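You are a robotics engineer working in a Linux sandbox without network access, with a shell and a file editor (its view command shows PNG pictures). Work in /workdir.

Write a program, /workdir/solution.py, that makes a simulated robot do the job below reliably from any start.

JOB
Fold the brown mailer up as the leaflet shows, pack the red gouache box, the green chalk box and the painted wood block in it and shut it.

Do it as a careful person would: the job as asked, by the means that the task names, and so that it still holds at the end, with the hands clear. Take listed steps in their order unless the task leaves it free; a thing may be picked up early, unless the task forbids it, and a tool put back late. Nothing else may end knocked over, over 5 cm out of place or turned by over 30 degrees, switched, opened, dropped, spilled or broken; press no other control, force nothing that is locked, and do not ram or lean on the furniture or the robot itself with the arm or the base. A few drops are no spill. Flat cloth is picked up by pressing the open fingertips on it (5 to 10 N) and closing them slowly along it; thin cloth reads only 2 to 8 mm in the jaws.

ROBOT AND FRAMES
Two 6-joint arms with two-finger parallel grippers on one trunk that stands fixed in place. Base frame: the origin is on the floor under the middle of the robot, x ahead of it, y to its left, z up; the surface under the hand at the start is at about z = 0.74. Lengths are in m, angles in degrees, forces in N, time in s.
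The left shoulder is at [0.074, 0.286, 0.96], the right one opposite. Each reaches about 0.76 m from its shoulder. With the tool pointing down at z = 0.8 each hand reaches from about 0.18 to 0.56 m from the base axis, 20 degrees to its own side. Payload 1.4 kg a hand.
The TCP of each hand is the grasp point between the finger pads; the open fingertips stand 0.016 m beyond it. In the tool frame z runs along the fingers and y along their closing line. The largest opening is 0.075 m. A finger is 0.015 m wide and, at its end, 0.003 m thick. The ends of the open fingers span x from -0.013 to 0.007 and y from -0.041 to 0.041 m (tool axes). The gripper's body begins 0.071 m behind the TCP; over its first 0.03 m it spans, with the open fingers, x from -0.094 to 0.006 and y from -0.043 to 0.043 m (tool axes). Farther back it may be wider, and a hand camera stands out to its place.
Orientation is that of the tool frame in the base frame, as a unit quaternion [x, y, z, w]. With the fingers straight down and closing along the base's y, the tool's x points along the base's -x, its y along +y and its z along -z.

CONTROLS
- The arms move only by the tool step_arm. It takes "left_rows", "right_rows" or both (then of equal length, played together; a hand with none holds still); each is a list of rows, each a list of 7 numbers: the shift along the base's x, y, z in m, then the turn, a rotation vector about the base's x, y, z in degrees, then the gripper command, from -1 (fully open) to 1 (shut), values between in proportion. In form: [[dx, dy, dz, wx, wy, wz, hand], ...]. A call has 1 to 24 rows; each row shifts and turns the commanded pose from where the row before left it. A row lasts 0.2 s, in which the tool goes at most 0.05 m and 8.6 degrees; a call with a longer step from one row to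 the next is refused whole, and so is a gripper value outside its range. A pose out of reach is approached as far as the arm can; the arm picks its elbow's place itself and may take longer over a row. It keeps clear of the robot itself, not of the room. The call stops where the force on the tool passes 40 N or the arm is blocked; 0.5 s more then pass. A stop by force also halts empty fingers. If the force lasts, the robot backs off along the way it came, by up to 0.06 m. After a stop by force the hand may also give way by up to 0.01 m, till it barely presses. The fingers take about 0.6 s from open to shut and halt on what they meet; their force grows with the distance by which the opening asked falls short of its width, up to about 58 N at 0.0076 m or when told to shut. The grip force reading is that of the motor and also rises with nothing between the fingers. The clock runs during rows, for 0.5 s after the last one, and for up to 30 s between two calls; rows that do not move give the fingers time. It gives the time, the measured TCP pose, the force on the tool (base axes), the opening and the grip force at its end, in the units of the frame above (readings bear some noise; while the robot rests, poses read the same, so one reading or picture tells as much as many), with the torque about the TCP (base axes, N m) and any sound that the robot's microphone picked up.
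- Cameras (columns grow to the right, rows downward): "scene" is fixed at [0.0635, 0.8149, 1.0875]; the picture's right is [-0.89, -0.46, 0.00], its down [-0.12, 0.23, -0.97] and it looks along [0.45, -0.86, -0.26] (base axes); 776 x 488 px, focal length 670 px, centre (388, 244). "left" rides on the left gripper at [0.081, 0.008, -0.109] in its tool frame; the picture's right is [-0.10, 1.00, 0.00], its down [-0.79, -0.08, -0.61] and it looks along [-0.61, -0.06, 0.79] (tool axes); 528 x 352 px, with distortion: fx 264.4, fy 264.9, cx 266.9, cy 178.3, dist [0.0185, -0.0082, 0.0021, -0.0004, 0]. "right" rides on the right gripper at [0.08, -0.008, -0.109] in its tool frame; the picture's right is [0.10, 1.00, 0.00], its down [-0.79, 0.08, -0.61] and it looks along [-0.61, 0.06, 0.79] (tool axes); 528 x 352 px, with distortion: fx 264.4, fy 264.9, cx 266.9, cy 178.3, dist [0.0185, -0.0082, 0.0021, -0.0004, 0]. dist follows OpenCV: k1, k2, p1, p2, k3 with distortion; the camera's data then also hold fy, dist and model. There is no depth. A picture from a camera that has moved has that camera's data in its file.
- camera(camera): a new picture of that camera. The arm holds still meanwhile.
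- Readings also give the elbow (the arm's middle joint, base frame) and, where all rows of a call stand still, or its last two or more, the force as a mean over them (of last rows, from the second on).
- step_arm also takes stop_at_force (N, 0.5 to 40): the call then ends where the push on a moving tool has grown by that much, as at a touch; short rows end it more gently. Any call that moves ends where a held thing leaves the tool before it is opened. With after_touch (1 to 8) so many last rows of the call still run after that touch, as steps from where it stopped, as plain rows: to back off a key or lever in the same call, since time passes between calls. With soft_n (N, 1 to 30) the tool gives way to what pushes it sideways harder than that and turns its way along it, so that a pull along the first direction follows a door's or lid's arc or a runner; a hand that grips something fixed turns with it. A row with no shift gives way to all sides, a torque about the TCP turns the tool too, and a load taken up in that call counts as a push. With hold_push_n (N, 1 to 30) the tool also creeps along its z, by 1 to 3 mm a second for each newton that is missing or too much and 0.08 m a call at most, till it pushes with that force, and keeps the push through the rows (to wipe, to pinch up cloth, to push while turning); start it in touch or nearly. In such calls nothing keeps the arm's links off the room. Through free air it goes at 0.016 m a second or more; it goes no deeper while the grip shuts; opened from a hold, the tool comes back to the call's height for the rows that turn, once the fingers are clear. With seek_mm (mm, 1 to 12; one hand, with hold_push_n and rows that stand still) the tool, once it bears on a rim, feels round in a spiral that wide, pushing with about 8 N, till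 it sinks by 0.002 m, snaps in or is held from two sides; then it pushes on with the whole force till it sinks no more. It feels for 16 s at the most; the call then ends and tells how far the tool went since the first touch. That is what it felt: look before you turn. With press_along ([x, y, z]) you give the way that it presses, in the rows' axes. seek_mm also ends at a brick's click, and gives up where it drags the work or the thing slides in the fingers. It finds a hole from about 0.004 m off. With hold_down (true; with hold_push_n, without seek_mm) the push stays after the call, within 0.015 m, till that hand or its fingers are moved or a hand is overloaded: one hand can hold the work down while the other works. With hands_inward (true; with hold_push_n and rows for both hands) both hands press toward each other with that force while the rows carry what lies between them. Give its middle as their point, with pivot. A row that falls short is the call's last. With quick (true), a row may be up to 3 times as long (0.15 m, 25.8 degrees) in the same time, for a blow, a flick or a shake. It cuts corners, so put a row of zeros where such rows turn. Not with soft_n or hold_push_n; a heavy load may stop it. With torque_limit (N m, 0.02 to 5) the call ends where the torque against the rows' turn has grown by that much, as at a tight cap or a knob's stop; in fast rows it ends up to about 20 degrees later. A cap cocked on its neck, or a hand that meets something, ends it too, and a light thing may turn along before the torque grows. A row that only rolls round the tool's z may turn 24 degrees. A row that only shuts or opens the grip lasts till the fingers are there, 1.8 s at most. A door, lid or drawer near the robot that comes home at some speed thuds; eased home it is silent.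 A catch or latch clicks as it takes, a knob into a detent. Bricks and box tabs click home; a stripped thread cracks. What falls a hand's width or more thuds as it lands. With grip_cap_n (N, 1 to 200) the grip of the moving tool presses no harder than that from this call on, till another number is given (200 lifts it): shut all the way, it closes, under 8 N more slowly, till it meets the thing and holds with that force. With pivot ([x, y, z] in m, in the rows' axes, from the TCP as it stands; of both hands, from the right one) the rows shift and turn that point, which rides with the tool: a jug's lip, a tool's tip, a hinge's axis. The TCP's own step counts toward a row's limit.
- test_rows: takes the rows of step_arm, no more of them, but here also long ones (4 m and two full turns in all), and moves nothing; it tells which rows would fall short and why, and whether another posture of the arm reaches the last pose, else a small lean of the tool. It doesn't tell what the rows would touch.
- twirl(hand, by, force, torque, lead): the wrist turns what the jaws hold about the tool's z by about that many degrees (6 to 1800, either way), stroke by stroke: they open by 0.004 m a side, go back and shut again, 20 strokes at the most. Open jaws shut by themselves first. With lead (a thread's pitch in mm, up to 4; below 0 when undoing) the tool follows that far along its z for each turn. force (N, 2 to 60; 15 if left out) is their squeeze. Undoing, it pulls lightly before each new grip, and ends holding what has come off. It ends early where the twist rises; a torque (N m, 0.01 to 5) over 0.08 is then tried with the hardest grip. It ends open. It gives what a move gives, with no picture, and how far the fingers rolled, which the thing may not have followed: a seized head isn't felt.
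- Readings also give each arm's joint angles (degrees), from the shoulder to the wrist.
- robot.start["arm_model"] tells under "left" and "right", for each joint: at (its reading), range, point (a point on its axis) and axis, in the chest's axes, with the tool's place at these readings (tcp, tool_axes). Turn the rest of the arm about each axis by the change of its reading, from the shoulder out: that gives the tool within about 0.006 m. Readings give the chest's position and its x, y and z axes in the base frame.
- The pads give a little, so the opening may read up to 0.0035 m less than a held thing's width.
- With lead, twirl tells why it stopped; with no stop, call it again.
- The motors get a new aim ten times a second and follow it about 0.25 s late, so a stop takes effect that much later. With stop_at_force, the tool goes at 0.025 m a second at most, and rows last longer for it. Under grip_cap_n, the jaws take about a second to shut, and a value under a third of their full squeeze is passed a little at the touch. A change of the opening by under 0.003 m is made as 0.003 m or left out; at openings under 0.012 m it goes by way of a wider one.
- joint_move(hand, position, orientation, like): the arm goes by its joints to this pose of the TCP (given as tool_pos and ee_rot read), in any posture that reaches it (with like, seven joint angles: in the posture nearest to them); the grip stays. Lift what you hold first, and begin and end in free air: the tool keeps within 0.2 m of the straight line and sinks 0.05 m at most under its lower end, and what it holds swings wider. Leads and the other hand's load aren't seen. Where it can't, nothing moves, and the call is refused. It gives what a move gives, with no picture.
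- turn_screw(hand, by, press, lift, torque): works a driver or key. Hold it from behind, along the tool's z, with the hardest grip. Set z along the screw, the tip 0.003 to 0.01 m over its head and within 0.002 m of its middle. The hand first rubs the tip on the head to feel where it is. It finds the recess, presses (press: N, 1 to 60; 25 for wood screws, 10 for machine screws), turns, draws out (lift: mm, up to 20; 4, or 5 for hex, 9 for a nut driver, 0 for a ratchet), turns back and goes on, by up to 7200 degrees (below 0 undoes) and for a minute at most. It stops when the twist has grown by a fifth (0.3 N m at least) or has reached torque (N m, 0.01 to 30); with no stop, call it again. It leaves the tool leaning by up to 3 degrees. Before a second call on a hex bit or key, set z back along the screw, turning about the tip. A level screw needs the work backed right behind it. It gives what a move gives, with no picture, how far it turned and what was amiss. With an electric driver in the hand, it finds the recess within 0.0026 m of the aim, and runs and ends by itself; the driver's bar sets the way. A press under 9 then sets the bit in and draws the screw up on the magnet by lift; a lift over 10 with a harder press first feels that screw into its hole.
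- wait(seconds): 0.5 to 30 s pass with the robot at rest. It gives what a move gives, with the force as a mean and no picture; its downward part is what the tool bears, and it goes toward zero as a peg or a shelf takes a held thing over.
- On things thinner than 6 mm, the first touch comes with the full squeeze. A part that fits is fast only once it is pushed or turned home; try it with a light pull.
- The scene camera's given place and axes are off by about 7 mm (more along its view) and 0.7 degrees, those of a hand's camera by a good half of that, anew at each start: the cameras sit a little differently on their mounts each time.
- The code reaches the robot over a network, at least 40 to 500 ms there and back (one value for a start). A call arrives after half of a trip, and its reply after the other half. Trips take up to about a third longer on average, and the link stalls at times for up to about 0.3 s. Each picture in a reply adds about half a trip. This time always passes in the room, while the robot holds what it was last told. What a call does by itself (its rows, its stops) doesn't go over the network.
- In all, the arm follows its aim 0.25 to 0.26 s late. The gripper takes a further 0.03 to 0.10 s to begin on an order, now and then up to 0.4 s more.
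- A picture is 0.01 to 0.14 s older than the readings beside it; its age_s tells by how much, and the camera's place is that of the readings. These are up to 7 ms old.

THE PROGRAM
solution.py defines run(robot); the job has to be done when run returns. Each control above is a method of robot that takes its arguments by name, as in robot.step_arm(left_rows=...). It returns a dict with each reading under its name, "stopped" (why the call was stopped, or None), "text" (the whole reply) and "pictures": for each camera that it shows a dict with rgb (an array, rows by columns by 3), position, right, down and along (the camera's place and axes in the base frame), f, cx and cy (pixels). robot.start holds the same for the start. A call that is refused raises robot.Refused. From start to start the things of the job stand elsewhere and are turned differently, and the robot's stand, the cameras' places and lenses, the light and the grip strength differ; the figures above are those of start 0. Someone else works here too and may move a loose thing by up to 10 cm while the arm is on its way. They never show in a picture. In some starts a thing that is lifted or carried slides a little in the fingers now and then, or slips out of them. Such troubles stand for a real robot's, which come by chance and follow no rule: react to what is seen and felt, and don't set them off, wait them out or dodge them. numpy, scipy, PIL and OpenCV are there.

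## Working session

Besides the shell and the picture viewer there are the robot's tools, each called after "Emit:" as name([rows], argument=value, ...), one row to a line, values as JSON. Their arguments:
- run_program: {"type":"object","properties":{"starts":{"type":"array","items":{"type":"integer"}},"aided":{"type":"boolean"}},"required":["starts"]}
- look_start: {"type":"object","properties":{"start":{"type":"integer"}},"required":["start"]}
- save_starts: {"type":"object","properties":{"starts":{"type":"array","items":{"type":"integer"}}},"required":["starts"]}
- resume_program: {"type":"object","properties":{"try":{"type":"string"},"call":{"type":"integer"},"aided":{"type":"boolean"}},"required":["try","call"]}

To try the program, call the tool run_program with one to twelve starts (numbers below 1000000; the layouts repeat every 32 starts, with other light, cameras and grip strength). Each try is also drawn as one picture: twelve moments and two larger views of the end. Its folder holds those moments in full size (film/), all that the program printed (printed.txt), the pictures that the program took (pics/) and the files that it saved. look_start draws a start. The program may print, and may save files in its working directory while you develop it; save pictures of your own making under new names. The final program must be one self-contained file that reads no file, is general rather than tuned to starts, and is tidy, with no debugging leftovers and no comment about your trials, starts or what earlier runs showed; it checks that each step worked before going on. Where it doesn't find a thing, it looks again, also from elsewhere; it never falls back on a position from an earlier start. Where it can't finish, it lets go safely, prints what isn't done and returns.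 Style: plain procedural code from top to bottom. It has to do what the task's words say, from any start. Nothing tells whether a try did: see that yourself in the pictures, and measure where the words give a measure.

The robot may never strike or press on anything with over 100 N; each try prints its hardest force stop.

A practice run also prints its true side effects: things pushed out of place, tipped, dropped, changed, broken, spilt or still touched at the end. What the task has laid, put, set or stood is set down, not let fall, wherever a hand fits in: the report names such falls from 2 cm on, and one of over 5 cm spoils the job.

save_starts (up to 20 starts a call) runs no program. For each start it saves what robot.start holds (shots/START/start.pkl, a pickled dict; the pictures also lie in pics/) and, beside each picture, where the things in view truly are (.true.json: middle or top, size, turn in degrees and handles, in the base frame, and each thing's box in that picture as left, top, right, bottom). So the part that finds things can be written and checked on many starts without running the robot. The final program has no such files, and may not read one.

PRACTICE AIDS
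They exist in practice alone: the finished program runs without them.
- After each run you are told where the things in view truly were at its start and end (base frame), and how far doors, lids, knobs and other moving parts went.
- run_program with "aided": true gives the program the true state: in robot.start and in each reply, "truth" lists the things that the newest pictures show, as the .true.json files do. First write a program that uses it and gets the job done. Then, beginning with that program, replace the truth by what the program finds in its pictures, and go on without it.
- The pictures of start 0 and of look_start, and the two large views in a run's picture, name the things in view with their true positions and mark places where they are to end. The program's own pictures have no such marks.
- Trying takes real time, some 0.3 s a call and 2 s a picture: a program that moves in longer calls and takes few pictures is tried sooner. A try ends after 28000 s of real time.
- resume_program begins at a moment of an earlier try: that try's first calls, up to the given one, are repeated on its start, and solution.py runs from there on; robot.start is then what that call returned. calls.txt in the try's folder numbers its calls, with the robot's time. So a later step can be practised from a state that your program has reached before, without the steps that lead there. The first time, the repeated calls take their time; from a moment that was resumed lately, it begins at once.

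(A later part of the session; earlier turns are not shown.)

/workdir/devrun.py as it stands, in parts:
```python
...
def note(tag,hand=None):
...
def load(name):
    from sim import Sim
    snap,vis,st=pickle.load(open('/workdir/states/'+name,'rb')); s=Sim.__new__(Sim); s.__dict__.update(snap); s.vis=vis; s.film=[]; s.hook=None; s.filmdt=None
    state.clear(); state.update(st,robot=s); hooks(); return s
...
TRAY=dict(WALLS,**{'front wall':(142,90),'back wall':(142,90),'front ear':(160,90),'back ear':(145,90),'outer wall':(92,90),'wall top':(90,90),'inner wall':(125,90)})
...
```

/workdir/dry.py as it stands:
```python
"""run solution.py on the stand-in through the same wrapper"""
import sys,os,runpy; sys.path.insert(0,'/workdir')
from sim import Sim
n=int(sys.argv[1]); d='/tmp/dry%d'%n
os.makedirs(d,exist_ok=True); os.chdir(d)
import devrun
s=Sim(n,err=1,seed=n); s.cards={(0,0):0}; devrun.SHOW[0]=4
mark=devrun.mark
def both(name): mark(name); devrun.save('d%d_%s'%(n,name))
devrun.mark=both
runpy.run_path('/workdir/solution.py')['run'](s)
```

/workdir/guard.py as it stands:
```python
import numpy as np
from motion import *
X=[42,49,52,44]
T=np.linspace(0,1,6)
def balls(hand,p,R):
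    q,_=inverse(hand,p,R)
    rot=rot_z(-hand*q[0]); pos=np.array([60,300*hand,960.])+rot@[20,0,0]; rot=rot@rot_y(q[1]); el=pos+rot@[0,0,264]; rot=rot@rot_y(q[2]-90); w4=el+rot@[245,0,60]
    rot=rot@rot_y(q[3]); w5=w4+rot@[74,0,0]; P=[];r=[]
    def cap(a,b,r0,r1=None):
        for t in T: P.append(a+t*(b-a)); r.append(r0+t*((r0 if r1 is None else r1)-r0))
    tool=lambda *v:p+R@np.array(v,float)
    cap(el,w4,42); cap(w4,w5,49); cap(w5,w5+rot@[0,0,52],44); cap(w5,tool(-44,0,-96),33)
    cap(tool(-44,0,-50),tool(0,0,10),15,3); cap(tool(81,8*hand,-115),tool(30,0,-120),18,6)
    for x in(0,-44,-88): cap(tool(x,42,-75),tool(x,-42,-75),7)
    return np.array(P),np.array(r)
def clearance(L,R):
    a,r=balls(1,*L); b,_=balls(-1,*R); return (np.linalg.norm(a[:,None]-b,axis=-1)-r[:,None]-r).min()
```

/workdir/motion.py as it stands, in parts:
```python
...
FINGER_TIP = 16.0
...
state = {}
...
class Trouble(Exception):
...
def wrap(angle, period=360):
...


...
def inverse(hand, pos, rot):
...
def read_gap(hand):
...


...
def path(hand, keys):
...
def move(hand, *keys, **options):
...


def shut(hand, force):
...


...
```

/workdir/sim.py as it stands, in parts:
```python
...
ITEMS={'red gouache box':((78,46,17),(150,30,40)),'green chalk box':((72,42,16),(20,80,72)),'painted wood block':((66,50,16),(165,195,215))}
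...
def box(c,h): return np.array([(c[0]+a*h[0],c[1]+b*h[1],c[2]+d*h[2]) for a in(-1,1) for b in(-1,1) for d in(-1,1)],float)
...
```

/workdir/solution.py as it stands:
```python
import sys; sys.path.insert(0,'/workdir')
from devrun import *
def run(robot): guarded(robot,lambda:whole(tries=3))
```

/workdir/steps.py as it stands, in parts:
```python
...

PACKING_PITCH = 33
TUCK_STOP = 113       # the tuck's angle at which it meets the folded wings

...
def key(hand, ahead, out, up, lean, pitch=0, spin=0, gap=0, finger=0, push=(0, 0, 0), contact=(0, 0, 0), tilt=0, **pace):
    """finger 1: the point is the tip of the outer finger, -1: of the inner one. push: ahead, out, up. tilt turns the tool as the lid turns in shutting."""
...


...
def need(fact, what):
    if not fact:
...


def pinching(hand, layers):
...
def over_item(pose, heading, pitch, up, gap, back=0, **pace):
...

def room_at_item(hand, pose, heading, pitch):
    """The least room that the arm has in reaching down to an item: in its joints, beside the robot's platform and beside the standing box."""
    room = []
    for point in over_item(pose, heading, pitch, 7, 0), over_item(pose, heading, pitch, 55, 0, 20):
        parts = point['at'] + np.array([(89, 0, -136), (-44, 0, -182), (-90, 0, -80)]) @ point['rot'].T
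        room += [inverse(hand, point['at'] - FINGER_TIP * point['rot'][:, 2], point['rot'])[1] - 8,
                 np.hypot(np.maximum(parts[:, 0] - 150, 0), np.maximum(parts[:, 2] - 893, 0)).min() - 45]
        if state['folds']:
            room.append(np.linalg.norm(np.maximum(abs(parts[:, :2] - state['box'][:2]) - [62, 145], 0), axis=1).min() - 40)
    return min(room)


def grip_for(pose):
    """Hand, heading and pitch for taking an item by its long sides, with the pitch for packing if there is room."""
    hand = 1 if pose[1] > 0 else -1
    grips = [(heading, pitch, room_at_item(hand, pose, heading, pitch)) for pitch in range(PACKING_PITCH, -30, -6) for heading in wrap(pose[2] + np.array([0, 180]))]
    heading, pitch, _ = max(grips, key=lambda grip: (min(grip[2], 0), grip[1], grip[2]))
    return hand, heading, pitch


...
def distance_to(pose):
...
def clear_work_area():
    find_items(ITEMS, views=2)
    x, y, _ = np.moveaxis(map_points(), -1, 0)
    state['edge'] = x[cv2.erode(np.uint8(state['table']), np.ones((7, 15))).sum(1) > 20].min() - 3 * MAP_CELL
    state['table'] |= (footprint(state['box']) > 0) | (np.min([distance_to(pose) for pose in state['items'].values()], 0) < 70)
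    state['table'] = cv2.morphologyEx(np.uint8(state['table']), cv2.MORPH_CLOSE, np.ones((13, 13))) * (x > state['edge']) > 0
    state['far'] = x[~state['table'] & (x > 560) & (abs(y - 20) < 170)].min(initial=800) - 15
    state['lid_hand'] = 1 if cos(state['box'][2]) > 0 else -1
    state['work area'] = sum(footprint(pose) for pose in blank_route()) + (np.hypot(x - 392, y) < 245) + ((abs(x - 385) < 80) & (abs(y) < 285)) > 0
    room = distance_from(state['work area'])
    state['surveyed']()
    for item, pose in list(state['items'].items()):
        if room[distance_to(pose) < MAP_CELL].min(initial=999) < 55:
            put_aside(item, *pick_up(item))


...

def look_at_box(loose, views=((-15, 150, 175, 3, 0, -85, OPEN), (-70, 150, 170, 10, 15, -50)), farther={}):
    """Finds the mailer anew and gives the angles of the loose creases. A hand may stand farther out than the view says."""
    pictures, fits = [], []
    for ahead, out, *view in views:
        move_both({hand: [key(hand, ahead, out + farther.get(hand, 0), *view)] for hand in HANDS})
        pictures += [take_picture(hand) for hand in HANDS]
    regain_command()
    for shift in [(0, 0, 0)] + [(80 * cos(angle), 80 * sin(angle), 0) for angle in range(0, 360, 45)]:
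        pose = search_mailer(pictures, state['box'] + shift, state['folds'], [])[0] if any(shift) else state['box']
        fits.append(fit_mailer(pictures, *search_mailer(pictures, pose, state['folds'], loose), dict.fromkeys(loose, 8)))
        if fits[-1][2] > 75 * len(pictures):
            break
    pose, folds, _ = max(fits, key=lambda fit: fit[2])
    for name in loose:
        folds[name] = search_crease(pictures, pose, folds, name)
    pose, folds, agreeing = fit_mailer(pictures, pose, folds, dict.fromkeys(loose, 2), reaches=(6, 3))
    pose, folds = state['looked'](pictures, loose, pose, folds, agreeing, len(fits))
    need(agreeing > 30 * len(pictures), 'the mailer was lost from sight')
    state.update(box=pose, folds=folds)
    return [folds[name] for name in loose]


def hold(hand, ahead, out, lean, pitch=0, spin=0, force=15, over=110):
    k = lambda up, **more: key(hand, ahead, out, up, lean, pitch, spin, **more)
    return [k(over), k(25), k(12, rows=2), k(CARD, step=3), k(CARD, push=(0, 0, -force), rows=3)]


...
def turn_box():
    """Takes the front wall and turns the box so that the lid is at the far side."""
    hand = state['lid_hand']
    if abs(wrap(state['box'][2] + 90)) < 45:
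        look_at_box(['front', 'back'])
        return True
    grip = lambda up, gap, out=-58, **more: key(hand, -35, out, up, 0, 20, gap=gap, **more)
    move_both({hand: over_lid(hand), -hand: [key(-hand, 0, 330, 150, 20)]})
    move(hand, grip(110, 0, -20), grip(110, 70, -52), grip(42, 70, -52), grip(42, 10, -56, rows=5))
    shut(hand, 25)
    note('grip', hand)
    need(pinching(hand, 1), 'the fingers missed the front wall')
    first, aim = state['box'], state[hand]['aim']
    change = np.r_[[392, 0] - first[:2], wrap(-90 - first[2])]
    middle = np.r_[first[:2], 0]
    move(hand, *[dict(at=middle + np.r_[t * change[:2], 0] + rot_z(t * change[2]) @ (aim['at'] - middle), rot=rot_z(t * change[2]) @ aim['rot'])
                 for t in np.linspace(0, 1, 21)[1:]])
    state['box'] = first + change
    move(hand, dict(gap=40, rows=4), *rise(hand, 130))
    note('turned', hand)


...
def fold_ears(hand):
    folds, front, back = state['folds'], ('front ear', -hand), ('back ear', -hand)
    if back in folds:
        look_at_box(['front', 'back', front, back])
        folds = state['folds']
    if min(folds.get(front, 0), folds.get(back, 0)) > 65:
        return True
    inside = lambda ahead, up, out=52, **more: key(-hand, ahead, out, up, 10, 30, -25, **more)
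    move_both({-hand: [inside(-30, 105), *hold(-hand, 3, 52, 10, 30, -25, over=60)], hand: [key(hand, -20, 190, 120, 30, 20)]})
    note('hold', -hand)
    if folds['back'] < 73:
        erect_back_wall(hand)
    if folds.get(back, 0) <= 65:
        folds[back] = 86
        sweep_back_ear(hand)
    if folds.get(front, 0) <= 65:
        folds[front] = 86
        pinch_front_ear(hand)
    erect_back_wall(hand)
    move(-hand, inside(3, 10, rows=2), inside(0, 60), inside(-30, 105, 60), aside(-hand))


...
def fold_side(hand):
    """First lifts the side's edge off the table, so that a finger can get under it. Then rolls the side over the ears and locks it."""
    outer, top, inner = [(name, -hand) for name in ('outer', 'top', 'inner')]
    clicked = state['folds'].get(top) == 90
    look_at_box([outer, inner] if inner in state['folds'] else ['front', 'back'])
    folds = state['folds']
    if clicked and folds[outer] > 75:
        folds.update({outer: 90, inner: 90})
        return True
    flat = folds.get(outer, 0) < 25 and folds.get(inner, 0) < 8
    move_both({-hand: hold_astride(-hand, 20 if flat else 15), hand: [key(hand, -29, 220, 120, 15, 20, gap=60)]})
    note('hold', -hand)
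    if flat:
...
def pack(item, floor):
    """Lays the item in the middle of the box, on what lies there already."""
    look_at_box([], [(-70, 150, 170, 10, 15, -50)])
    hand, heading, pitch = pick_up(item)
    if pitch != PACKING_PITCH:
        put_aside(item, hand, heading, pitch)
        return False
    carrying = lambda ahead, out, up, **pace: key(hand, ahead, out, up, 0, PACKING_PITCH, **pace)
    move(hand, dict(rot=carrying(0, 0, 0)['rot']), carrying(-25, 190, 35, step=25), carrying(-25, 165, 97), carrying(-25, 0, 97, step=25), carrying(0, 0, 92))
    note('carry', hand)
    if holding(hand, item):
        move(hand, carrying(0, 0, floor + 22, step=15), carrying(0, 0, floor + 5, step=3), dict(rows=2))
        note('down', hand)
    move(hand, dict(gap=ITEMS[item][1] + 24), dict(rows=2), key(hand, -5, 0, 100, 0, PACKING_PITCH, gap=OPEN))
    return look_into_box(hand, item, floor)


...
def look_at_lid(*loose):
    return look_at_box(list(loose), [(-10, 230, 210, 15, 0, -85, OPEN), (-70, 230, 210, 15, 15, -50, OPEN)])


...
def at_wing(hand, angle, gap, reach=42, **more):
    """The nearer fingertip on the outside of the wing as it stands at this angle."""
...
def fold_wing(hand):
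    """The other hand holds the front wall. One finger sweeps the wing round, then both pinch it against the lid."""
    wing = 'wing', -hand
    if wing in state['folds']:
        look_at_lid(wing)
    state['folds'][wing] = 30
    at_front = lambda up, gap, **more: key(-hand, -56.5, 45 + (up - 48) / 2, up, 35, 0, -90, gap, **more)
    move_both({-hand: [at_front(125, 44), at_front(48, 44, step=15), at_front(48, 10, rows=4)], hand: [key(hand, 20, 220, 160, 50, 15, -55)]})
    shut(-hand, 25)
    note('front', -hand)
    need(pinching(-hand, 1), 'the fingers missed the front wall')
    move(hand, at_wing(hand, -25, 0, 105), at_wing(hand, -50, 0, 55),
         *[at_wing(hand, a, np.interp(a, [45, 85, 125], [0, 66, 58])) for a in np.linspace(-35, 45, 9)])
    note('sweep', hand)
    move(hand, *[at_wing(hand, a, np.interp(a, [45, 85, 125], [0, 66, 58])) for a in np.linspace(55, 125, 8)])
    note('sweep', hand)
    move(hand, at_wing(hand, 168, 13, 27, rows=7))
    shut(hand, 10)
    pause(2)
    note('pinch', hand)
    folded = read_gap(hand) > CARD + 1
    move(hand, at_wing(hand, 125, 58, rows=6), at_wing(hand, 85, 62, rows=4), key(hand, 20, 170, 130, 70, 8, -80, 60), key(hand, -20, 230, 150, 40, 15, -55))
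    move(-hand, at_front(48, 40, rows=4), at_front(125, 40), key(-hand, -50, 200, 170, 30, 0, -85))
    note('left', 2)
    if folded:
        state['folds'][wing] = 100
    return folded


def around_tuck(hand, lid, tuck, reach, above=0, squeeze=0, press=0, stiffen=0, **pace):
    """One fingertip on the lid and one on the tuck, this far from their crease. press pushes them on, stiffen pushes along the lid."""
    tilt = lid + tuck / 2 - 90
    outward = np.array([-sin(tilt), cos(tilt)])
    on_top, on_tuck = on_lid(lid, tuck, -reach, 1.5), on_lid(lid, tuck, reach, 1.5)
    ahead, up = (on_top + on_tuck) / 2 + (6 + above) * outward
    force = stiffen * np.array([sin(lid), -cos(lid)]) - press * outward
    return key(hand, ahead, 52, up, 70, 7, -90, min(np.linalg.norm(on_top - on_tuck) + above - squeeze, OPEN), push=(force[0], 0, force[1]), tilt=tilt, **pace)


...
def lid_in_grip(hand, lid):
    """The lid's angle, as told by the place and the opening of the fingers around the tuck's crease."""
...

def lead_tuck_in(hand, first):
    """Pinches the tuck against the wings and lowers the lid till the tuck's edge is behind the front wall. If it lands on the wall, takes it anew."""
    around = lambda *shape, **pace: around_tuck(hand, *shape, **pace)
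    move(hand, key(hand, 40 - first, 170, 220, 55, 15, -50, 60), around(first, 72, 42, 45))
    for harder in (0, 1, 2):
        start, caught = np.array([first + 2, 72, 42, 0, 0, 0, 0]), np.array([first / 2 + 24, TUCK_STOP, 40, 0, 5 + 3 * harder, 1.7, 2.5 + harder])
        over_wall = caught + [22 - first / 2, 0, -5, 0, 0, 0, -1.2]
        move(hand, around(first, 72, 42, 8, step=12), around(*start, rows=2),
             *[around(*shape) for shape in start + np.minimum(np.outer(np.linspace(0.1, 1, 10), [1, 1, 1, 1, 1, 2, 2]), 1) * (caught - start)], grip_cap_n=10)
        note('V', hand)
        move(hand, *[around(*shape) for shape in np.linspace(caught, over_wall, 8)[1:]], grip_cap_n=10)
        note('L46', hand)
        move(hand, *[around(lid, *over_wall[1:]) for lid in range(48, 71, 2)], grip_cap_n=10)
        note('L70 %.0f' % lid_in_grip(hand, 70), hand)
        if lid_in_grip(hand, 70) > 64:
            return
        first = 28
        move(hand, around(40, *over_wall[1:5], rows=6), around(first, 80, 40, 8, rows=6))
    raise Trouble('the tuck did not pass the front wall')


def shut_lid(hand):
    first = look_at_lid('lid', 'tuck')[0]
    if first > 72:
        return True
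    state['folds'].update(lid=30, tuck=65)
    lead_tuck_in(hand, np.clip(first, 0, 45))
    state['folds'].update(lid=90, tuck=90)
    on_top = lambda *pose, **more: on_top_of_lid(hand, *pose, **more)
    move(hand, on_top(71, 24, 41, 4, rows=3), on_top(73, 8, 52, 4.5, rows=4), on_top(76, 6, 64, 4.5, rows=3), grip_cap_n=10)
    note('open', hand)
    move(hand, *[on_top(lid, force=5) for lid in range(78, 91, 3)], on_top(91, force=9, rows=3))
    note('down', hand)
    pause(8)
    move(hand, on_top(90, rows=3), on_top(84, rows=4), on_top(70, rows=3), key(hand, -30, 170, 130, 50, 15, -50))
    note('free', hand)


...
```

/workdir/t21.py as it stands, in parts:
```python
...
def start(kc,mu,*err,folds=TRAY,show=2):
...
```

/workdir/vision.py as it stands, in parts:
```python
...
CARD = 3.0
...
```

```bash
cd /workdir; cat > t24.py <<'E'
from devrun import *
import json,glob
state.update(box=np.array([392,0,-90.]),folds={'front':90})
for n in range(32):
    T={}
    for f in glob.glob('shots/%d/pics/*.true.json'%n):
        d=json.load(open(f)); d=d if isinstance(d,list) else d.get('things',d)
        for t in d: T[t['name']]=t
    o=''
    for it in ITEMS:
        if it not in T: o+=' | ?'; continue
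        t=T[it]; p=np.array([t['centre'][0]*1000,t['centre'][1]*1000,t['yaw']]); h,hd,pt=grip_for(p); r=room_at_item(h,p,hd,pt)
        o+=' | %4d %4d h%4d p%3d r%3d%s'%(p[0],p[1],hd,pt,r,'!' if r<0 else ' ')
    print('%2d'%n,o)
E
python3 t24.py; grep -n "platform" sim.py | cut -c1-220; python3 - <<'E'
import pickle
for r,m in [('058_start0','ears-1'),('058_start0','side+1'),('058_start0','gre'),('061_start0','shut')]:
    print(m,pickle.load(open('/workdir/runs/%s/%s.pkl'%(r,m),'rb'))[1]['box'])
E
```

```text
 0  |  404 -341 h   2 p 33 r 23  |  543 -325 h -10 p 33 r 58  |  441  316 h -42 p 33 r 42 
 1  |  320 -252 h  90 p 33 r 11  |  551 -225 h  44 p 33 r 58  |  412  461 h -54 p 33 r 18 
 2  |  329 -324 h  -2 p  9 r  9  |  488 -299 h  14 p 33 r 43  |  483  386 h  16 p 33 r 43 
 3  |  364 -321 h -19 p 33 r  9  |  501 -307 h   1 p 33 r 46  |  466  424 h 102 p 33 r 12 
 4  |  335 -217 h  47 p 33 r  8  |  448 -181 h 107 p 33 r-34! |  286  497 h 122 p 33 r 11 
 5  |  375 -299 h  39 p 33 r 24  |  564 -279 h   1 p 33 r 64  |  472  367 h -39 p 33 r 52 
 6  |  226 -385 h-120 p 21 r  2  |  346 -372 h   7 p 21 r  0  |  380  318 h -53 p 33 r 32 
 7  |  313 -257 h   9 p  3 r 13  |  411 -271 h  45 p 33 r 33  |  383  428 h  93 p 33 r 25 
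 8  |  309 -351 h -20 p  3 r 14  |  411 -318 h -69 p 15 r  1  |  408  362 h  61 p 33 r 29 
 9  |  369 -243 h -24 p 33 r 19  |  595 -264 h -67 p 33 r 14  |  443  405 h -20 p 33 r 42 
10  |  439 -248 h  78 p 33 r 28  |  592 -261 h -71 p 33 r  7  |  431  420 h  41 p 33 r 36 
11  |  252 -318 h -48 p -3 r  2  |  391 -344 h   1 p 33 r 20  |  375  361 h -39 p 33 r 29 
12  |  418 -347 h  -6 p 33 r 26  |  578 -342 h  33 p 33 r 55  |  526  372 h  79 p 33 r 31 
13  |  363 -204 h  24 p 33 r  6  |  493 -181 h  37 p 33 r 16  |  387  497 h -45 p 33 r 21 
14  |  382 -271 h  28 p 33 r 20  |  575 -212 h  53 p 33 r 50  |  490  429 h -61 p 33 r 22 
15  |  382 -353 h  18 p 33 r 22  |  550 -374 h  25 p 33 r 59  |  470  342 h  14 p 33 r 39 
16  |  315 -229 h  52 p 33 r 11  |  434 -251 h   9 p 33 r 30  |  351  447 h  16 p 27 r  1 
17  |  337 -212 h  77 p 33 r -4! |  421 -168 h 123 p 33 r-40! |  332  448 h  99 p 33 r 24 
18  |  241 -254 h 100 p 27 r  3  |  439 -213 h  93 p 33 r -3! |  315  423 h -50 p 33 r 11 
19  |  306 -337 h  82 p 27 r  3  |  552 -372 h -66 p 33 r 38  |  466  360 h  58 p 33 r 31 
20  |  350 -359 h  59 p 33 r 24  |  529 -394 h -30 p 33 r 58  |  481  250 h -51 p 33 r 52 
21  |  261 -343 h   9 p -9 r  0  |  430 -350 h -45 p 33 r 37  |  371  339 h -80 p 33 r  5 
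22  |  360 -296 h  22 p 33 r  8  |  593 -301 h -74 p 33 r 10  |  478  335 h -82 p 33 r 10 
23  |  222 -162 h  44 p-15 r -9! |  351 -154 h  -6 p-15 r-23! |  287  491 h 121 p 33 r 11 
24  |  396 -319 h   3 p 33 r 20  |  546 -266 h -64 p  3 r  4  |  459  414 h -74 p 33 r  6 
25  |  272 -252 h  75 p 33 r 11  |  492 -270 h 108 p 15 r  2  |  377  397 h -13 p 33 r 17 
26  |  329 -369 h   5 p  9 r 10  |  482 -409 h -21 p 33 r 45  |  448  294 h-103 p 21 r  0 
27  |  402 -345 h -77 p 27 r  3  |  512 -354 h  28 p 33 r 57  |  448  341 h  45 p 33 r 36 
28  |  326 -273 h  30 p 15 r  9  |  458 -255 h  98 p 33 r  4  |  335  425 h 107 p 33 r 10 
29  |  296 -361 h   7 p  3 r  0  |  422 -412 h  29 p 33 r 42  |  286  293 h   9 p -3 r 10 
30  |  374 -356 h  -4 p 33 r 10  |  491 -345 h   1 p 33 r 44  |  386  364 h -48 p 33 r 36 
31  |  364 -300 h  92 p 27 r  4  |  507 -370 h  71 p 33 r 19  |  383  357 h  12 p 33 r 18 
56:        W+=geom('world',box((.045,0,.8615),(.105,.5,.0315)),(55,55,60),name='platform')
137:                    if ra or rb or 'leaflet' in(a,b) or 'platform' in(a,b):
ears-1 [389.19392103   5.40750969 -90.60910641]
side+1 [ 3.88912876e+02 -8.61734384e-02 -8.91810748e+01]
gre [392.96160854  12.578083   -87.76815512]
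shut [373.69225787  21.0735413  -87.49200586]
```

```bash
cd /workdir; python3 - <<'E'
s=open('steps.py').read()
old=s[s.index("def room_at_item"):s.index("def grip_for")]
new='''def room_at_item(hand, pose, heading, pitch):
    """The least room that the arm has in reaching down to an item: in its joints, beside the robot's platform and beside the standing box."""
    room, sizes = [], np.array([45, 45, 45, 25, 25])
    for point in over_item(pose, heading, pitch, 7, 0), over_item(pose, heading, pitch, 55, 0, 20):
        parts = point['at'] + np.array([(89, 0, -136), (-44, 0, -182), (-90, 0, -80), (-90, 55, -70), (-90, -55, -70)]) @ point['rot'].T
        room += [inverse(hand, point['at'] - FINGER_TIP * point['rot'][:, 2], point['rot'])[1] - 8,
                 (np.hypot(np.maximum(parts[:, 0] - 150, 0), np.maximum(parts[:, 2] - 893, 0)) - sizes).min()]
        if state['folds']:
            room.append((np.linalg.norm(np.maximum(abs(parts[:, :2] - state['box'][:2]) - [62, 145], 0), axis=1) - sizes).min() + 5)
    return min(room)


'''
open('steps.py','w').write(s.replace(old,new))
E
python3 t24.py | grep -E '!|p +-|r +[0-2] '; python3 - <<'E'
import sys; sys.path.insert(0,'/workdir')
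from devrun import *
state.update(box=np.array([392,0,-90.]),folds={'front':90})
for hd in(-120,60): print(hd,[(p,round(room_at_item(-1,np.array([226,-385,60.]),hd,p))) for p in range(33,-30,-6)])
E
```

```text
 4  |  335 -217 h  47 p 33 r -7! |  448 -181 h 107 p 33 r-34! |  286  497 h 122 p 33 r 11 
 6  |  226 -385 h  60 p-15 r  6  |  346 -372 h   7 p 21 r  0  |  380  318 h -53 p 33 r 32 
 8  |  309 -351 h -20 p  3 r 14  |  411 -318 h -69 p 15 r  1  |  408  362 h  61 p 33 r 29 
11  |  252 -318 h -48 p -3 r  2  |  391 -344 h   1 p 33 r 20  |  375  361 h -39 p 33 r 29 
13  |  363 -204 h  24 p 33 r-20! |  493 -181 h  37 p 27 r  8  |  387  497 h -45 p 33 r 21 
16  |  315 -229 h  52 p 33 r 11  |  434 -251 h   9 p 33 r 26  |  351  447 h  16 p 27 r  1 
17  |  337 -212 h  77 p 33 r -4! |  421 -168 h 123 p 33 r-40! |  332  448 h  99 p 33 r 24 
18  |  241 -254 h 100 p 27 r  3  |  439 -213 h  93 p 33 r -3! |  315  423 h -50 p 33 r 11 
21  |  261 -343 h   9 p -9 r  0  |  430 -350 h -45 p 33 r 37  |  371  339 h -80 p 33 r  5 
23  |  222 -162 h  44 p-15 r-20! |  351 -154 h  -6 p-15 r-23! |  287  491 h 121 p 33 r 11 
25  |  272 -252 h  75 p 33 r 11  |  492 -270 h 108 p 15 r  2  |  377  397 h -13 p 33 r 17 
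26  |  329 -369 h   5 p  9 r 10  |  482 -409 h -21 p 33 r 45  |  448  294 h-103 p 21 r  0 
29  |  296 -361 h   7 p  3 r  0  |  422 -412 h  29 p 33 r 42  |  286  293 h   9 p -3 r 10 
-120 [(33, -15), (27, -21), (21, -25), (15, -25), (9, -25), (3, -25), (-3, -25), (-9, -25), (-15, -25), (-21, -25), (-27, -30)]
60 [(33, -45), (27, -45), (21, -45), (15, -33), (9, -24), (3, -17), (-3, -10), (-9, -2), (-15, 6), (-21, 15), (-27, 24)]
```

```bash
cd /workdir; python3 - <<'E'
s=open('steps.py').read()
def rep(a,b,n=1):
    global s
    assert s.count(a)>=1,a
    s=s.replace(a,b) if n==0 else s.replace(a,b,n)
rep("PACKING_PITCH = 33\n","BOX_PLACE = np.array([390.0, 0, -90])\nPACKING_PITCH = 33\n")
rep("def look_at_box(loose, views=((-15, 150, 175, 3, 0, -85, OPEN), (-70, 150, 170, 10, 15, -50)), farther={}):","def look_at_box(loose, views, farther={}):")
rep("def hold(hand,",'''def at_front_wall(hand, up, gap, **pace):
    return key(hand, -56.5, 45 + (up - 48) / 2, up, 35, 0, -90, gap, **pace)


def grip_front_wall(hand):
    move(hand, at_front_wall(hand, 125, 44), at_front_wall(hand, 48, 44, step=15), at_front_wall(hand, 48, 10, rows=4))
    shut(hand, 25)
    note('front', hand)
    need(pinching(hand, 1), 'the fingers missed the front wall')


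def release_front_wall(hand):
    move(hand, at_front_wall(hand, 48, 40, rows=4), at_front_wall(hand, 125, 40), key(hand, -50, 200, 170, 30, 0, -85))


def check_box(loose, views=((-15, 150, 175, 3, 0, -85, OPEN), (-70, 150, 170, 10, 15, -50))):
    """Looks at the standing box. If it has strayed from where both arms reach it well, takes it back there."""
    angles = look_at_box(loose, views)
    first = state['box']
    change = np.r_[(BOX_PLACE - first)[:2], wrap((BOX_PLACE - first)[2])]
    if (np.hypot(*change[:2]) < 14 and abs(change[2]) < 6) or state['folds'].get('lid', 0) > 22:
        return angles
    hand, keys = 1 if first[1] > 0 else -1, []
    grip_front_wall(hand)
    for t in np.linspace(0, 1, 6 + int(np.linalg.norm(change) / 8))[1:]:
        state['box'] = first + t * change
        keys.append(at_front_wall(hand, 48, 0))
    move(hand, *keys, dict(rows=2))
    release_front_wall(hand)
    note('centred', hand)
    return look_at_box(loose, views)


def hold(hand,''')
rep("        look_at_box(['front', 'back'])\n        return True","        check_box(['front', 'back'])\n        return True")
rep("change = np.r_[[392, 0] - first[:2], wrap(-90 - first[2])]\n    middle","change = way_to_place()\n    middle")
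rep("    change = np.r_[(BOX_PLACE - first)[:2], wrap((BOX_PLACE - first)[2])]\n","")
rep("    first = state['box']\n    if (np.hypot","    first, change = state['box'], way_to_place()\n    if (np.hypot")
rep("def check_box(","def way_to_place():\n    change = BOX_PLACE - state['box']\n    return np.r_[change[:2], wrap(change[2])]\n\n\ndef check_box(")
rep("look_at_box(['front', 'back', front, back])","check_box(['front', 'back', front, back])")
rep("look_at_box([outer, inner] if","check_box([outer, inner] if")
rep("look_at_box([], [(-70","check_box([], [(-70")
rep("return look_at_box(list(loose), [(-10","return check_box(list(loose), [(-10")
old=s[s.index("    if wing in state['folds']:\n        look_at_lid(wing)"):s.index("    move(hand, at_wing(hand, -25, 0, 105)")]
rep(old,'''    if wing in state['folds'] and look_at_lid(wing)[0] > 70:
        return True
    state['folds'][wing] = 95
    move(hand, key(hand, 20, 220, 160, 50, 15, -55))
    grip_front_wall(-hand)
''')
rep("    folded = read_gap(hand) > CARD + 1\n","")
old=s[s.index("    move(-hand, at_front(48, 40, rows=4)"):s.index("def around_tuck")]
rep(old,"    release_front_wall(-hand)\n    note('left', 2)\n\n\n")
rep("np.clip(first, 0, 45)","np.clip(first, 0, 58)")
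rep("(np.hypot(x - 392, y) < 245)","(distance_to(BOX_PLACE) < 245)")
open('steps.py','w').write(s)
E
cat t13.py t22.py par; grep -n "def render" -A40 sim.py | cut -c1-200 | head -70
```

```text
from devrun import *
import sys
s=load(sys.argv[1]); s.cards={(0,0):0}; SHOW[0]=4
try: whole(*sys.argv[2:4],tries=1)
except Trouble as e: print(e)
from t21 import *
import devrun; devrun.mark=lambda n:None
for c in eval(sys.argv[1]):
    T=c[5] if len(c)>5 else 120
    s=start(*c[:5],folds=dict(TRAY,**{'tuck flap':(T,.6*T-2),'lid wing':(172,97)}))
    try: shut_lid(-1)
    except Trouble as e: print(e)
#!/bin/bash
# par script "list1" "list2" args...
s=$1; a=$2; b=$3; shift 3
python3 $s "$a" "$@" > /tmp/a.txt 2>&1 & python3 $s "$b" "$@" > /tmp/b.txt 2>&1; wait; cat /tmp/a.txt /tmp/b.txt | cut -c1-${W:-170}
```

```bash
cd /workdir
cat > drys <<'E'
#!/bin/bash
# drys N N N ...  (two at a time)
printf '%s\n' "$@" | xargs -P2 -I{} sh -c 'python3 dry.py {} > /tmp/d{}.txt 2>&1'
for n in "$@"; do echo "--- $n: $(grep MARK /tmp/d$n.txt | tail -1)"; grep -E "Trying|Trouble|WRONG|Error|STOP|centred|platform|leaflet| end " /tmp/d$n.txt | cut -c1-150; done
E
chmod +x drys; cat t21.py; ./drys 23 6
```

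```text
"""closing in the stand-in without pictures: t21.py "[(kc,mu,dx,dy,dz)]" first last"""
from devrun import *
import sys,io,contextlib
def start(kc,mu,*err,folds=TRAY,show=2):
    with contextlib.redirect_stdout(io.StringIO()):
        s=preset(folds,box=(.392,0,-90),items=[(.392,0,0,z) for *_,z in STACK],kc=.48*kc,mu=mu)
        for h in('left','right'): s.lock[h]=True
        pause(1); note('')
    s.cards={(0,0):0}; SHOW[0]=show
    for h in HANDS: state[h]['shift']=np.array([0,0,err[2]*1.])
    def look(loose,views=((-15,150,175,3,0,-85,OPEN),),farther={}):
        ahead,out,*view=views[-1]; move_both({h:[key(h,ahead,out,*view)] for h in HANDS})
        state['box']=box_truth()+[err[0],err[1],0]; state['folds'].update(true_folds()); return [state['folds'][k] for k in loose]
    steps.look_at_box=look; print('kc,mu,err',kc,mu,err); return s
if __name__=='__main__':
    import devrun; devrun.mark=lambda n:None
    for c in eval(sys.argv[1]):
        s=start(*c)
        try: whole(*sys.argv[2:4],tries=1)
        except Trouble as e: print(e)
--- 23: MARK shut call 445 real 262
         agree 822/1 outer-1 54/55 inner-1 41/67 err[ 0.2 -0.9 -0.1]  WRONG inner-1
261 526 centred r e(1,2,1) w0 F(0,0,0) g15 F=84 box(2,3,2)  {rf1|F 8 rf-1|F 9} <>
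         agree 686/1 outer-1 55/55 inner-1 40/67 err[ 1.1 -0.9 -0. ]  WRONG inner-1
         agree 728/1 tuck -7/17 err[-0.7 -0.5 -0.3]  WRONG tuck
         agree 767/1 wing-1 72/105 err[ 1.7 -0.3 -0.1]  WRONG wing-1
403 820 centred l e(1,1,1) w0 F(0,0,0) g15 F=85 box(5,1,1)  {lf1|F 8 lf-1|F 10} <>
         agree 719/1 wing-1 72/105 err[ 1.3 -0.4 -0.6]  WRONG wing-1
         agree 662/1 wing+1 121/106 err[ 2.5 -0.5 -0.1]  WRONG wing+1
454 905 end    F=85 B=91 Lid=90 T=89 rbe=90 rfe=90 rO=90 rt=90 rI=90 rW=105 lbe=90 lfe=90 lO=90 lt=90 lI=90 lW=105  {} <>
--- 6: MARK shut call 437 real 259
247 476 centred l e(1,1,1) w0 F(0,0,0) g15 F=85 box(4,3,0)  {lf1|F 9 lf-1|F 8} <>
342 671 centred r e(0,2,0) w0 F(0,0,0) g15 F=85 box(5,3,0)  {rf1|F 9 rf-1|F 9} <>
         agree 758/1 tuck 0/27 err[-0.9 -3.  -0.1]  WRONG tuck
379 746 centred l e(1,1,1) w0 F(0,0,0) g15 F=85 box(3,3,0)  {lf1|F 8 lf-1|F 8} <>
         agree 829/1 wing-1 78/105 err[-0.3 -2.7 -0.2]  WRONG wing-1
         agree 753/1 wing+1 124/106 err[-0.3 -2.9 -0.3]  WRONG wing+1
         agree 956/1 lid 89/90 tuck 120/89 err[ 0.  -3.  -0.1]  WRONG tuck
446 861 end    F=84 B=91 Lid=90 T=89 rbe=90 rfe=90 rO=90 rt=90 rI=90 rW=105 lbe=90 lfe=90 lO=90 lt=90 lI=90 lW=105 box(0,3,0)  {} <>
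```

```bash
cd /workdir; sed -i "s/look_at_lid(wing)\[0\] > 70/look_at_lid(wing)[0] > 60/" steps.py; ./drys 17 21 | grep -v WRONG; cat > t22.py <<'E'
from t21 import *
import devrun; devrun.mark=lambda n:None
for c in eval(sys.argv[1]):
    T=c[5] if len(c)>5 else 120; L=c[6] if len(c)>6 else 0
    s=start(*c[:5],folds=dict(TRAY,**{'tuck flap':(T,.6*T-2),'lid wing':(172,97),**({'lid':(L/.6+12,L)} if L else {})}))
    try: shut_lid(-1)
    except Trouble as e: print(e)
E
W=120 ./par t22.py "[(1,.5,0,0,0,120,52)]" "[(1,.5,3,0,0,120,57)]"
```

```text
--- 17: MARK shut call 423 real 239
243 477 centred l e(1,2,1) w0 F(0,0,0) g15 F=85 box(1,0,0)  {lf1|F 8 lf-1|F 8} <>
312 623 centred r e(-1,2,0) w1 F(0,0,0) g15 F=85 box(5,0,0)  {rf1|F 10 rf-1|F 9} <>
Trying again: a place is out of reach of the left arm [521. 169. 853.] [  -5.   59.   68.   76.   11. -129.] -16.374616180610673
365 731 centred l e(1,2,1) w0 F(0,0,0) g15 F=85 box(1,2,0)  {lf1|F 8 lf-1|F 10} <>
432 847 end    F=84 B=91 Lid=90 T=89 rbe=90 rfe=90 rO=90 rt=90 rI=90 rW=105 lbe=90 lfe=90 lO=90 lt=90 lI=90 lW=105 box(-2,1,0)  {} <>
--- 21: MARK shut call 441 real 260
 53  66 drag   l e(-7,-2,0) w1 F(4,1,6) g0 r e(3,4,1) w1 F(-5,3,10) g0 box(17,-38,37)  {rf1|rI 20 rf-1|rI 20 lf1|lbe 13 lf-1|lbe 13 tflap|leaflet 5} <
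230 454 centred l e(-1,1,0) w0 F(0,0,0) g15 F=85 box(7,3,0)  {lf1|F 8 lf-1|F 10} <>
301 596 centred l e(-1,1,0) w0 F(0,0,0) g15 F=86  {lf1|F 8 lf-1|F 10} <>
322 643 centred r e(1,2,1) w0 F(0,0,0) g15 F=86 box(2,2,0)  {rf1|F 9 rf-1|F 9} <>
Trying again: a place is out of reach of the left arm [519. 167. 850.] [  -5.   59.   69.   76.   11. -130.] -17.378917944527274
373 744 centred l e(-1,1,0) w0 F(0,0,0) g15 F=86 box(4,3,0)  {lf1|F 8 lf-1|F 10} <>
415 822 centred l e(-1,1,0) w0 F(0,0,0) g15 F=86 box(5,3,0)  {lf1|F 8 lf-1|F 10} <>
450 875 end    F=84 B=91 Lid=91 T=89 rbe=90 rfe=90 rO=90 rt=90 rI=90 rW=105 lbe=90 lfe=90 lO=90 lt=90 lI=90 lW=105 box(-2,2,0)  {} <>
kc,mu,err 1 0.5 (0, 0, 0)
  7  14 V      r e(1,6,-10) w3 F(-1,0,1) g42 Lid=68 box(20,0,6)  {rf1|T 3} <>
  8  16 L46    r e(1,6,-10) w3 F(0,0,0) g36 Lid=64  {} <>
  9  19 L70 72 r e(5,5,-4) w3 F(-1,1,1) g36 Lid=78 margin0  {} <>
 10  22 open   r e(-9,5,-12) w4 F(1,1,2) g64 B=92 Lid=85 box(21,0,6) tilt1 margin4  {rf-1|Lid 2} <>
 11  24 down   r e(0,0,2) w1 F(-3,4,11) g75 F=92 T=68  {rf-1|Lid 11} <base|rbe 3 base|lbe 3 F|T 5 base|rfe 2 base|lfe 2>
 13  36 free   r e(1,1,1) w0 F(0,0,0) g0 F=90 B=90 Lid=59 T=63 box(25,2,7)  {rf-1|Lid 11} <base|rfe 6 base|lfe 6 base|rb
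kc,mu,err 1 0.5 (3, 0, 0)
  7  14 V      r e(3,7,-10) w3 F(-1,0,1) g42 Lid=71 box(19,0,7)  {rf1|T 3} <>
  8  16 L46    r e(1,6,-11) w3 F(0,0,0) g36 Lid=66  {} <>
  9  19 L70 72 r e(5,5,-4) w3 F(-1,1,1) g36 Lid=79 margin0  {} <>
 10  22 open   r e(-10,5,-13) w4 F(1,1,2) g64 F=92 B=92 Lid=86 tilt1 margin5  {rf-1|Lid 3} <>
 11  24 down   r e(0,0,2) w1 F(-3,4,11) g75 T=68  {rf-1|Lid 11} <base|rbe 2 base|lbe 2 F|T 5 base|rfe 2 base|lfe 2>
 13  36 free   r e(1,1,1) w0 F(0,0,0) g0 F=90 B=90 Lid=65 T=63 box(25,2,8)  {rf-1|Lid 11} <base|rfe 6 base|lfe 6 base|rb
```

```bash
cd /workdir; python3 - <<'E'
s=open('steps.py').read()
old=s[s.index("def lead_tuck_in"):s.index("def shut_lid")]
new='''def lead_tuck_in(hand, first):
    """Pinches the tuck against the wings and lowers the lid till the tuck's edge is behind the front wall. If it lands on the wall, takes it anew.
    A lid that has been down before springs back less, and is first raised."""
    around = lambda *shape, **pace: around_tuck(hand, *shape, **pace)
    spring = np.interp(first, [15, 45], [1, 0])
    move(hand, key(hand, 40 - first, 170, 220, 55, 15, -50, 60), around(first, 72, 42, 45))
    for harder in (0, 1, 2):
        start = np.array([first + 2, 72, 42, 0, 0, 0, 0])
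        caught = np.array([min(first / 2 + 24, P[0]), TUCK_STOP, 40, 0, 5 + 3 * harder, 1.7, (2.5 + harder) * spring + P[1] * (1 - spring)])
        over_wall = np.r_[46, caught[1:] - [0, 5, 0, 0, 0, 1.2]]
        move(hand, around(first, 72, 42, 8, step=12), around(*start, rows=2),
             *[around(*shape) for shape in start + np.minimum(np.outer(np.linspace(0.1, 1, 10), [1, 1, 1, 1, 1, 2, 2]), 1) * (caught - start)], grip_cap_n=10)
        note('V', hand)
        move(hand, *[around(*shape) for shape in np.linspace(caught, over_wall, 8)[1:]], grip_cap_n=10)
        note('L46', hand)
        move(hand, *[around(lid, *over_wall[1:]) for lid in range(48, 71, 2)], grip_cap_n=10)
        note('L70 %.0f' % lid_in_grip(hand, 70), hand)
        if lid_in_grip(hand, 70) > 64:
            return
        first = 28
        move(hand, around(40, *over_wall[1:5], rows=6), around(first, 80, 40, 8, rows=6))
    raise Trouble('the tuck did not pass the front wall')


P = [38, 0]


'''
open('steps.py','w').write(s.replace(old,new))
s=open('t22.py').read()
s=s.replace("    try: shut","    if len(c)>7: steps.P[:]=c[7:]\n    try: shut")
open('t22.py','w').write(s)
E
W=150 ./par t22.py "[(1,.5,0,0,0,120,52,38,0),(1,.5,0,0,0,120,52,30,0)]" "[(1,.5,0,0,0,120,52,38,2),(1,.5,0,0,0,120,52,30,2)]"
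```

```text
kc,mu,err 1 0.5 (0, 0, 0)
  7  14 V      r e(-8,1,-7) w2 F(-1,0,1) g42 B=85 Lid=62 box(9,0,3)  {rf1|T 2} <>
  8  16 L46    r e(-6,0,-6) w2 F(0,0,1) g36 Lid=64  {rf1|T 2} <>
  9  19 L70 74 r e(-6,0,-5) w3 F(-1,1,1) g36 B=89 Lid=80 box(10,0,4) margin0  {} <>
 10  22 open   r e(-10,4,-12) w4 F(1,0,2) g64 B=92 Lid=85 margin4  {rf-1|Lid 3} <>
 11  24 down   r e(-1,0,2) w1 F(-3,4,11) g75 F=92 Lid=87 T=68  {rf-1|Lid 11} <F|T 5>
 13  36 free   r e(1,1,1) w0 F(0,0,0) g0 F=90 B=90 Lid=60 T=63 box(15,1,5)  {rf-1|Lid 11} <base|rfe 6 base|lfe 6 base|rbe 7 base|lbe 7 F|T 9>
kc,mu,err 1 0.5 (0, 0, 0)
  7  14 V      r e(-9,0,-6) w2 F(-1,0,0) g42 B=85 Lid=56 box(9,-1,4)  {rf1|T 3} <>
  8  16 L46    r e(-5,0,-2) w1 F(0,0,1) g36 Lid=62  {} <>
  9  19 L70 74 r e(-6,0,-5) w3 F(-1,1,1) g36 B=89 Lid=80 margin0  {} <>
 10  22 open   r e(-9,4,-12) w4 F(1,0,2) g64 B=92 Lid=85 margin4  {rf-1|Lid 3} <>
 11  24 down   r e(-1,0,2) w1 F(-3,4,11) g75 F=92 Lid=87 T=68  {rf-1|Lid 11} <base|rbe 2 base|lbe 2 F|T 5>
 13  36 free   r e(1,1,1) w0 F(0,0,0) g0 F=90 B=90 Lid=59 T=63 box(15,0,6)  {rf-1|Lid 11} <base|rfe 6 base|lfe 6 base|rbe 8 base|lbe 8 F|T 9>
kc,mu,err 1 0.5 (0, 0, 0)
  7  14 V      r e(-4,5,-11) w3 F(-1,0,1) g42 B=85 Lid=65 box(13,-1,4)  {rf1|T 3} <>
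  8  16 L46    r e(-2,5,-10) w2 F(-1,1,1) g36 Lid=68  {rf1|T 2} <>
  9  19 L70 73 r e(2,4,-4) w2 F(-1,0,1) g36 B=87 Lid=82 box(14,-1,5) margin0  {} <>
 10  22 open   r e(-9,5,-12) w4 F(1,0,2) g64 B=92 Lid=85 margin4  {rf-1|Lid 3} <>
 11  24 down   r e(0,0,2) w1 F(-3,4,11) g75 F=92 Lid=87 T=68  {rf-1|Lid 11} <base|rbe 2 base|lbe 2 F|T 5>
 13  36 free   r e(1,1,1) w0 F(0,0,0) g0 F=90 B=90 Lid=59 T=64 box(19,1,6)  {rf-1|Lid 11} <base|rfe 6 base|lfe 6 base|rbe 7 base|lbe 7 F|T 9>
kc,mu,err 1 0.5 (0, 0, 0)
  7  14 V      r e(-7,4,-12) w3 F(-1,0,1) g42 B=85 Lid=60 box(12,-1,5)  {rf1|T 3} <>
  8  16 L46    r e(-1,4,-7) w2 F(-1,1,1) g36 Lid=66  {} <>
  9  19 L70 73 r e(2,3,-3) w2 F(-1,0,1) g36 B=87 Lid=82 box(13,-1,6) margin0  {rf1|T 2} <>
 10  22 open   r e(-9,5,-12) w4 F(1,0,2) g64 B=92 Lid=85 margin4  {rf-1|Lid 2} <>
 11  24 down   r e(-1,0,2) w1 F(-3,4,11) g75 F=92 Lid=87 T=68  {rf-1|Lid 11} <base|rbe 2 base|lbe 2 F|T 5>
 13  36 free   r e(1,1,1) w0 F(0,0,0) g0 F=90 B=90 Lid=59 T=64 box(18,0,7)  {rf-1|Lid 11} <base|rfe 6 base|lfe 6 base|rbe 7 base|lbe 7 F|T 9>
```

```bash
cd /workdir; grep -v '^$' runs/061_start0/printed.txt | cut -c1-170
```

```text
== tuck
310 736 regain l e(-4,2,-10) w1 F(0,-1,-1) g75 rt=92 lt=94 rO=90 lO=90 rI=88 lI=86 lbe=90 rbe=90 T=7 box(2,-5,0)
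311 737 regain r e(-7,5,-9) w2 F(-1,-1,-1) g75
312 737 look   rfe=90 lfe=90 box(5,-5,-1)
         agree 848/1 tuck 8/7 err[-5.4  4.5  0.5] 
314 746 clamp  r e(-2,-2,-4) w0 F(0,1,5) g3 B=90 F=89 box(3,-3,-3)
316 753 swept  l e(-4,5,-13) w3 F(-1,1,3) g0 T=130 box(3,-1,-3)
317 755 dwelt  l e(-2,5,-13) w3 F(-1,0,3) g0
319 761 free   l e(-1,2,-1) w0 F(-2,-1,-1) g0 T=72
326 766 look   box(6,-4,0)
         agree 998/1 tuck 74/72 err[-6.5  4.1  0.3] 
MARK tuck call 326 real 218
== wing+1
328 775 front  r e(0,1,-5) w1 F(0,3,5) g3 box(4,-5,-1)
329 779 sweep  l e(6,4,-1) w2 F(4,3,-1) g0 lW=22 F=91 Lid=5 box(3,-3,0) tilt1 margin3
330 781 sweep  l e(-2,3,-4) w1 F(0,3,2) g58 lW=116 Lid=1
332 785 pinch  l e(4,5,-4) w2 F(-2,3,0) g6 lW=172 box(5,-5,-1)
334 794 left   l e(-5,-1,-2) w1 F(0,2,-2) g0 r e(0,1,0) w0 F(0,0,-1) g11 lW=93
MARK wing+1 call 334 real 462
== wing-1
336 802 front  l e(-1,0,-2) w1 F(1,1,5) g3 box(3,-5,0)
337 806 sweep  r e(9,8,-5) w3 F(4,3,-1) g0 rW=21 Lid=5 tilt1
338 808 sweep  r e(2,5,-4) w1 F(-2,3,1) g58 rW=123 Lid=1
340 813 pinch  r e(6,3,-3) w2 F(-3,4,2) g7 rW=172 box(5,-3,1)
342 822 left   l e(-3,3,-4) w1 F(-1,0,-2) g11 r e(-2,1,0) w1 F(0,0,-2) g0 rW=94 Lid=0
MARK wing-1 call 342 real 753
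== shut
349 826 look   box(5,-4,-1)
         agree 1088/1 lid 1/-0 tuck 66/72 err[-5.2  4.   0.7] 
351 836 V      r e(-1,4,-6) w2 F(1,0,3) g41 T=129 Lid=18 box(-5,-5,-3)
352 838 L46    r e(2,4,-2) w1 F(0,0,5) g38 Lid=37
353 841 STOP stopped in row 7 (right hand): the held thing left the tool; the comma rW=90 T=131 Lid=52 box(-7,-4,4) margin1
354 843 L70 68 r e(6,2,3) w2 F(0,0,4) g36 Lid=62 box(-5,-3,4)
355 846 open   r e(-12,3,-12) w3 F(2,0,1) g64 T=96 Lid=83 box(-9,-1,1)
356 848 down   r e(-6,2,-7) w1 F(-2,1,11) g74 F=89 T=88 Lid=91
358 862 free   r e(4,1,0) w1 F(-2,0,0) g0
365 868 regain l e(1,1,-1) w0 F(2,1,1) g74
366 869 regain r e(1,0,-3) w1 F(2,0,1) g75
367 869 look   box(6,-4,-1)
         agree 1151/1 lid 88/91 tuck 88/88 err[-6.3  4.1  0.5] 
MARK shut call 367 real 978
376 881 end    lt=93 lO=90 lI=86 lW=93 rt=92 rO=90 rI=88 rW=90 Lid=91 F=89 B=91
```

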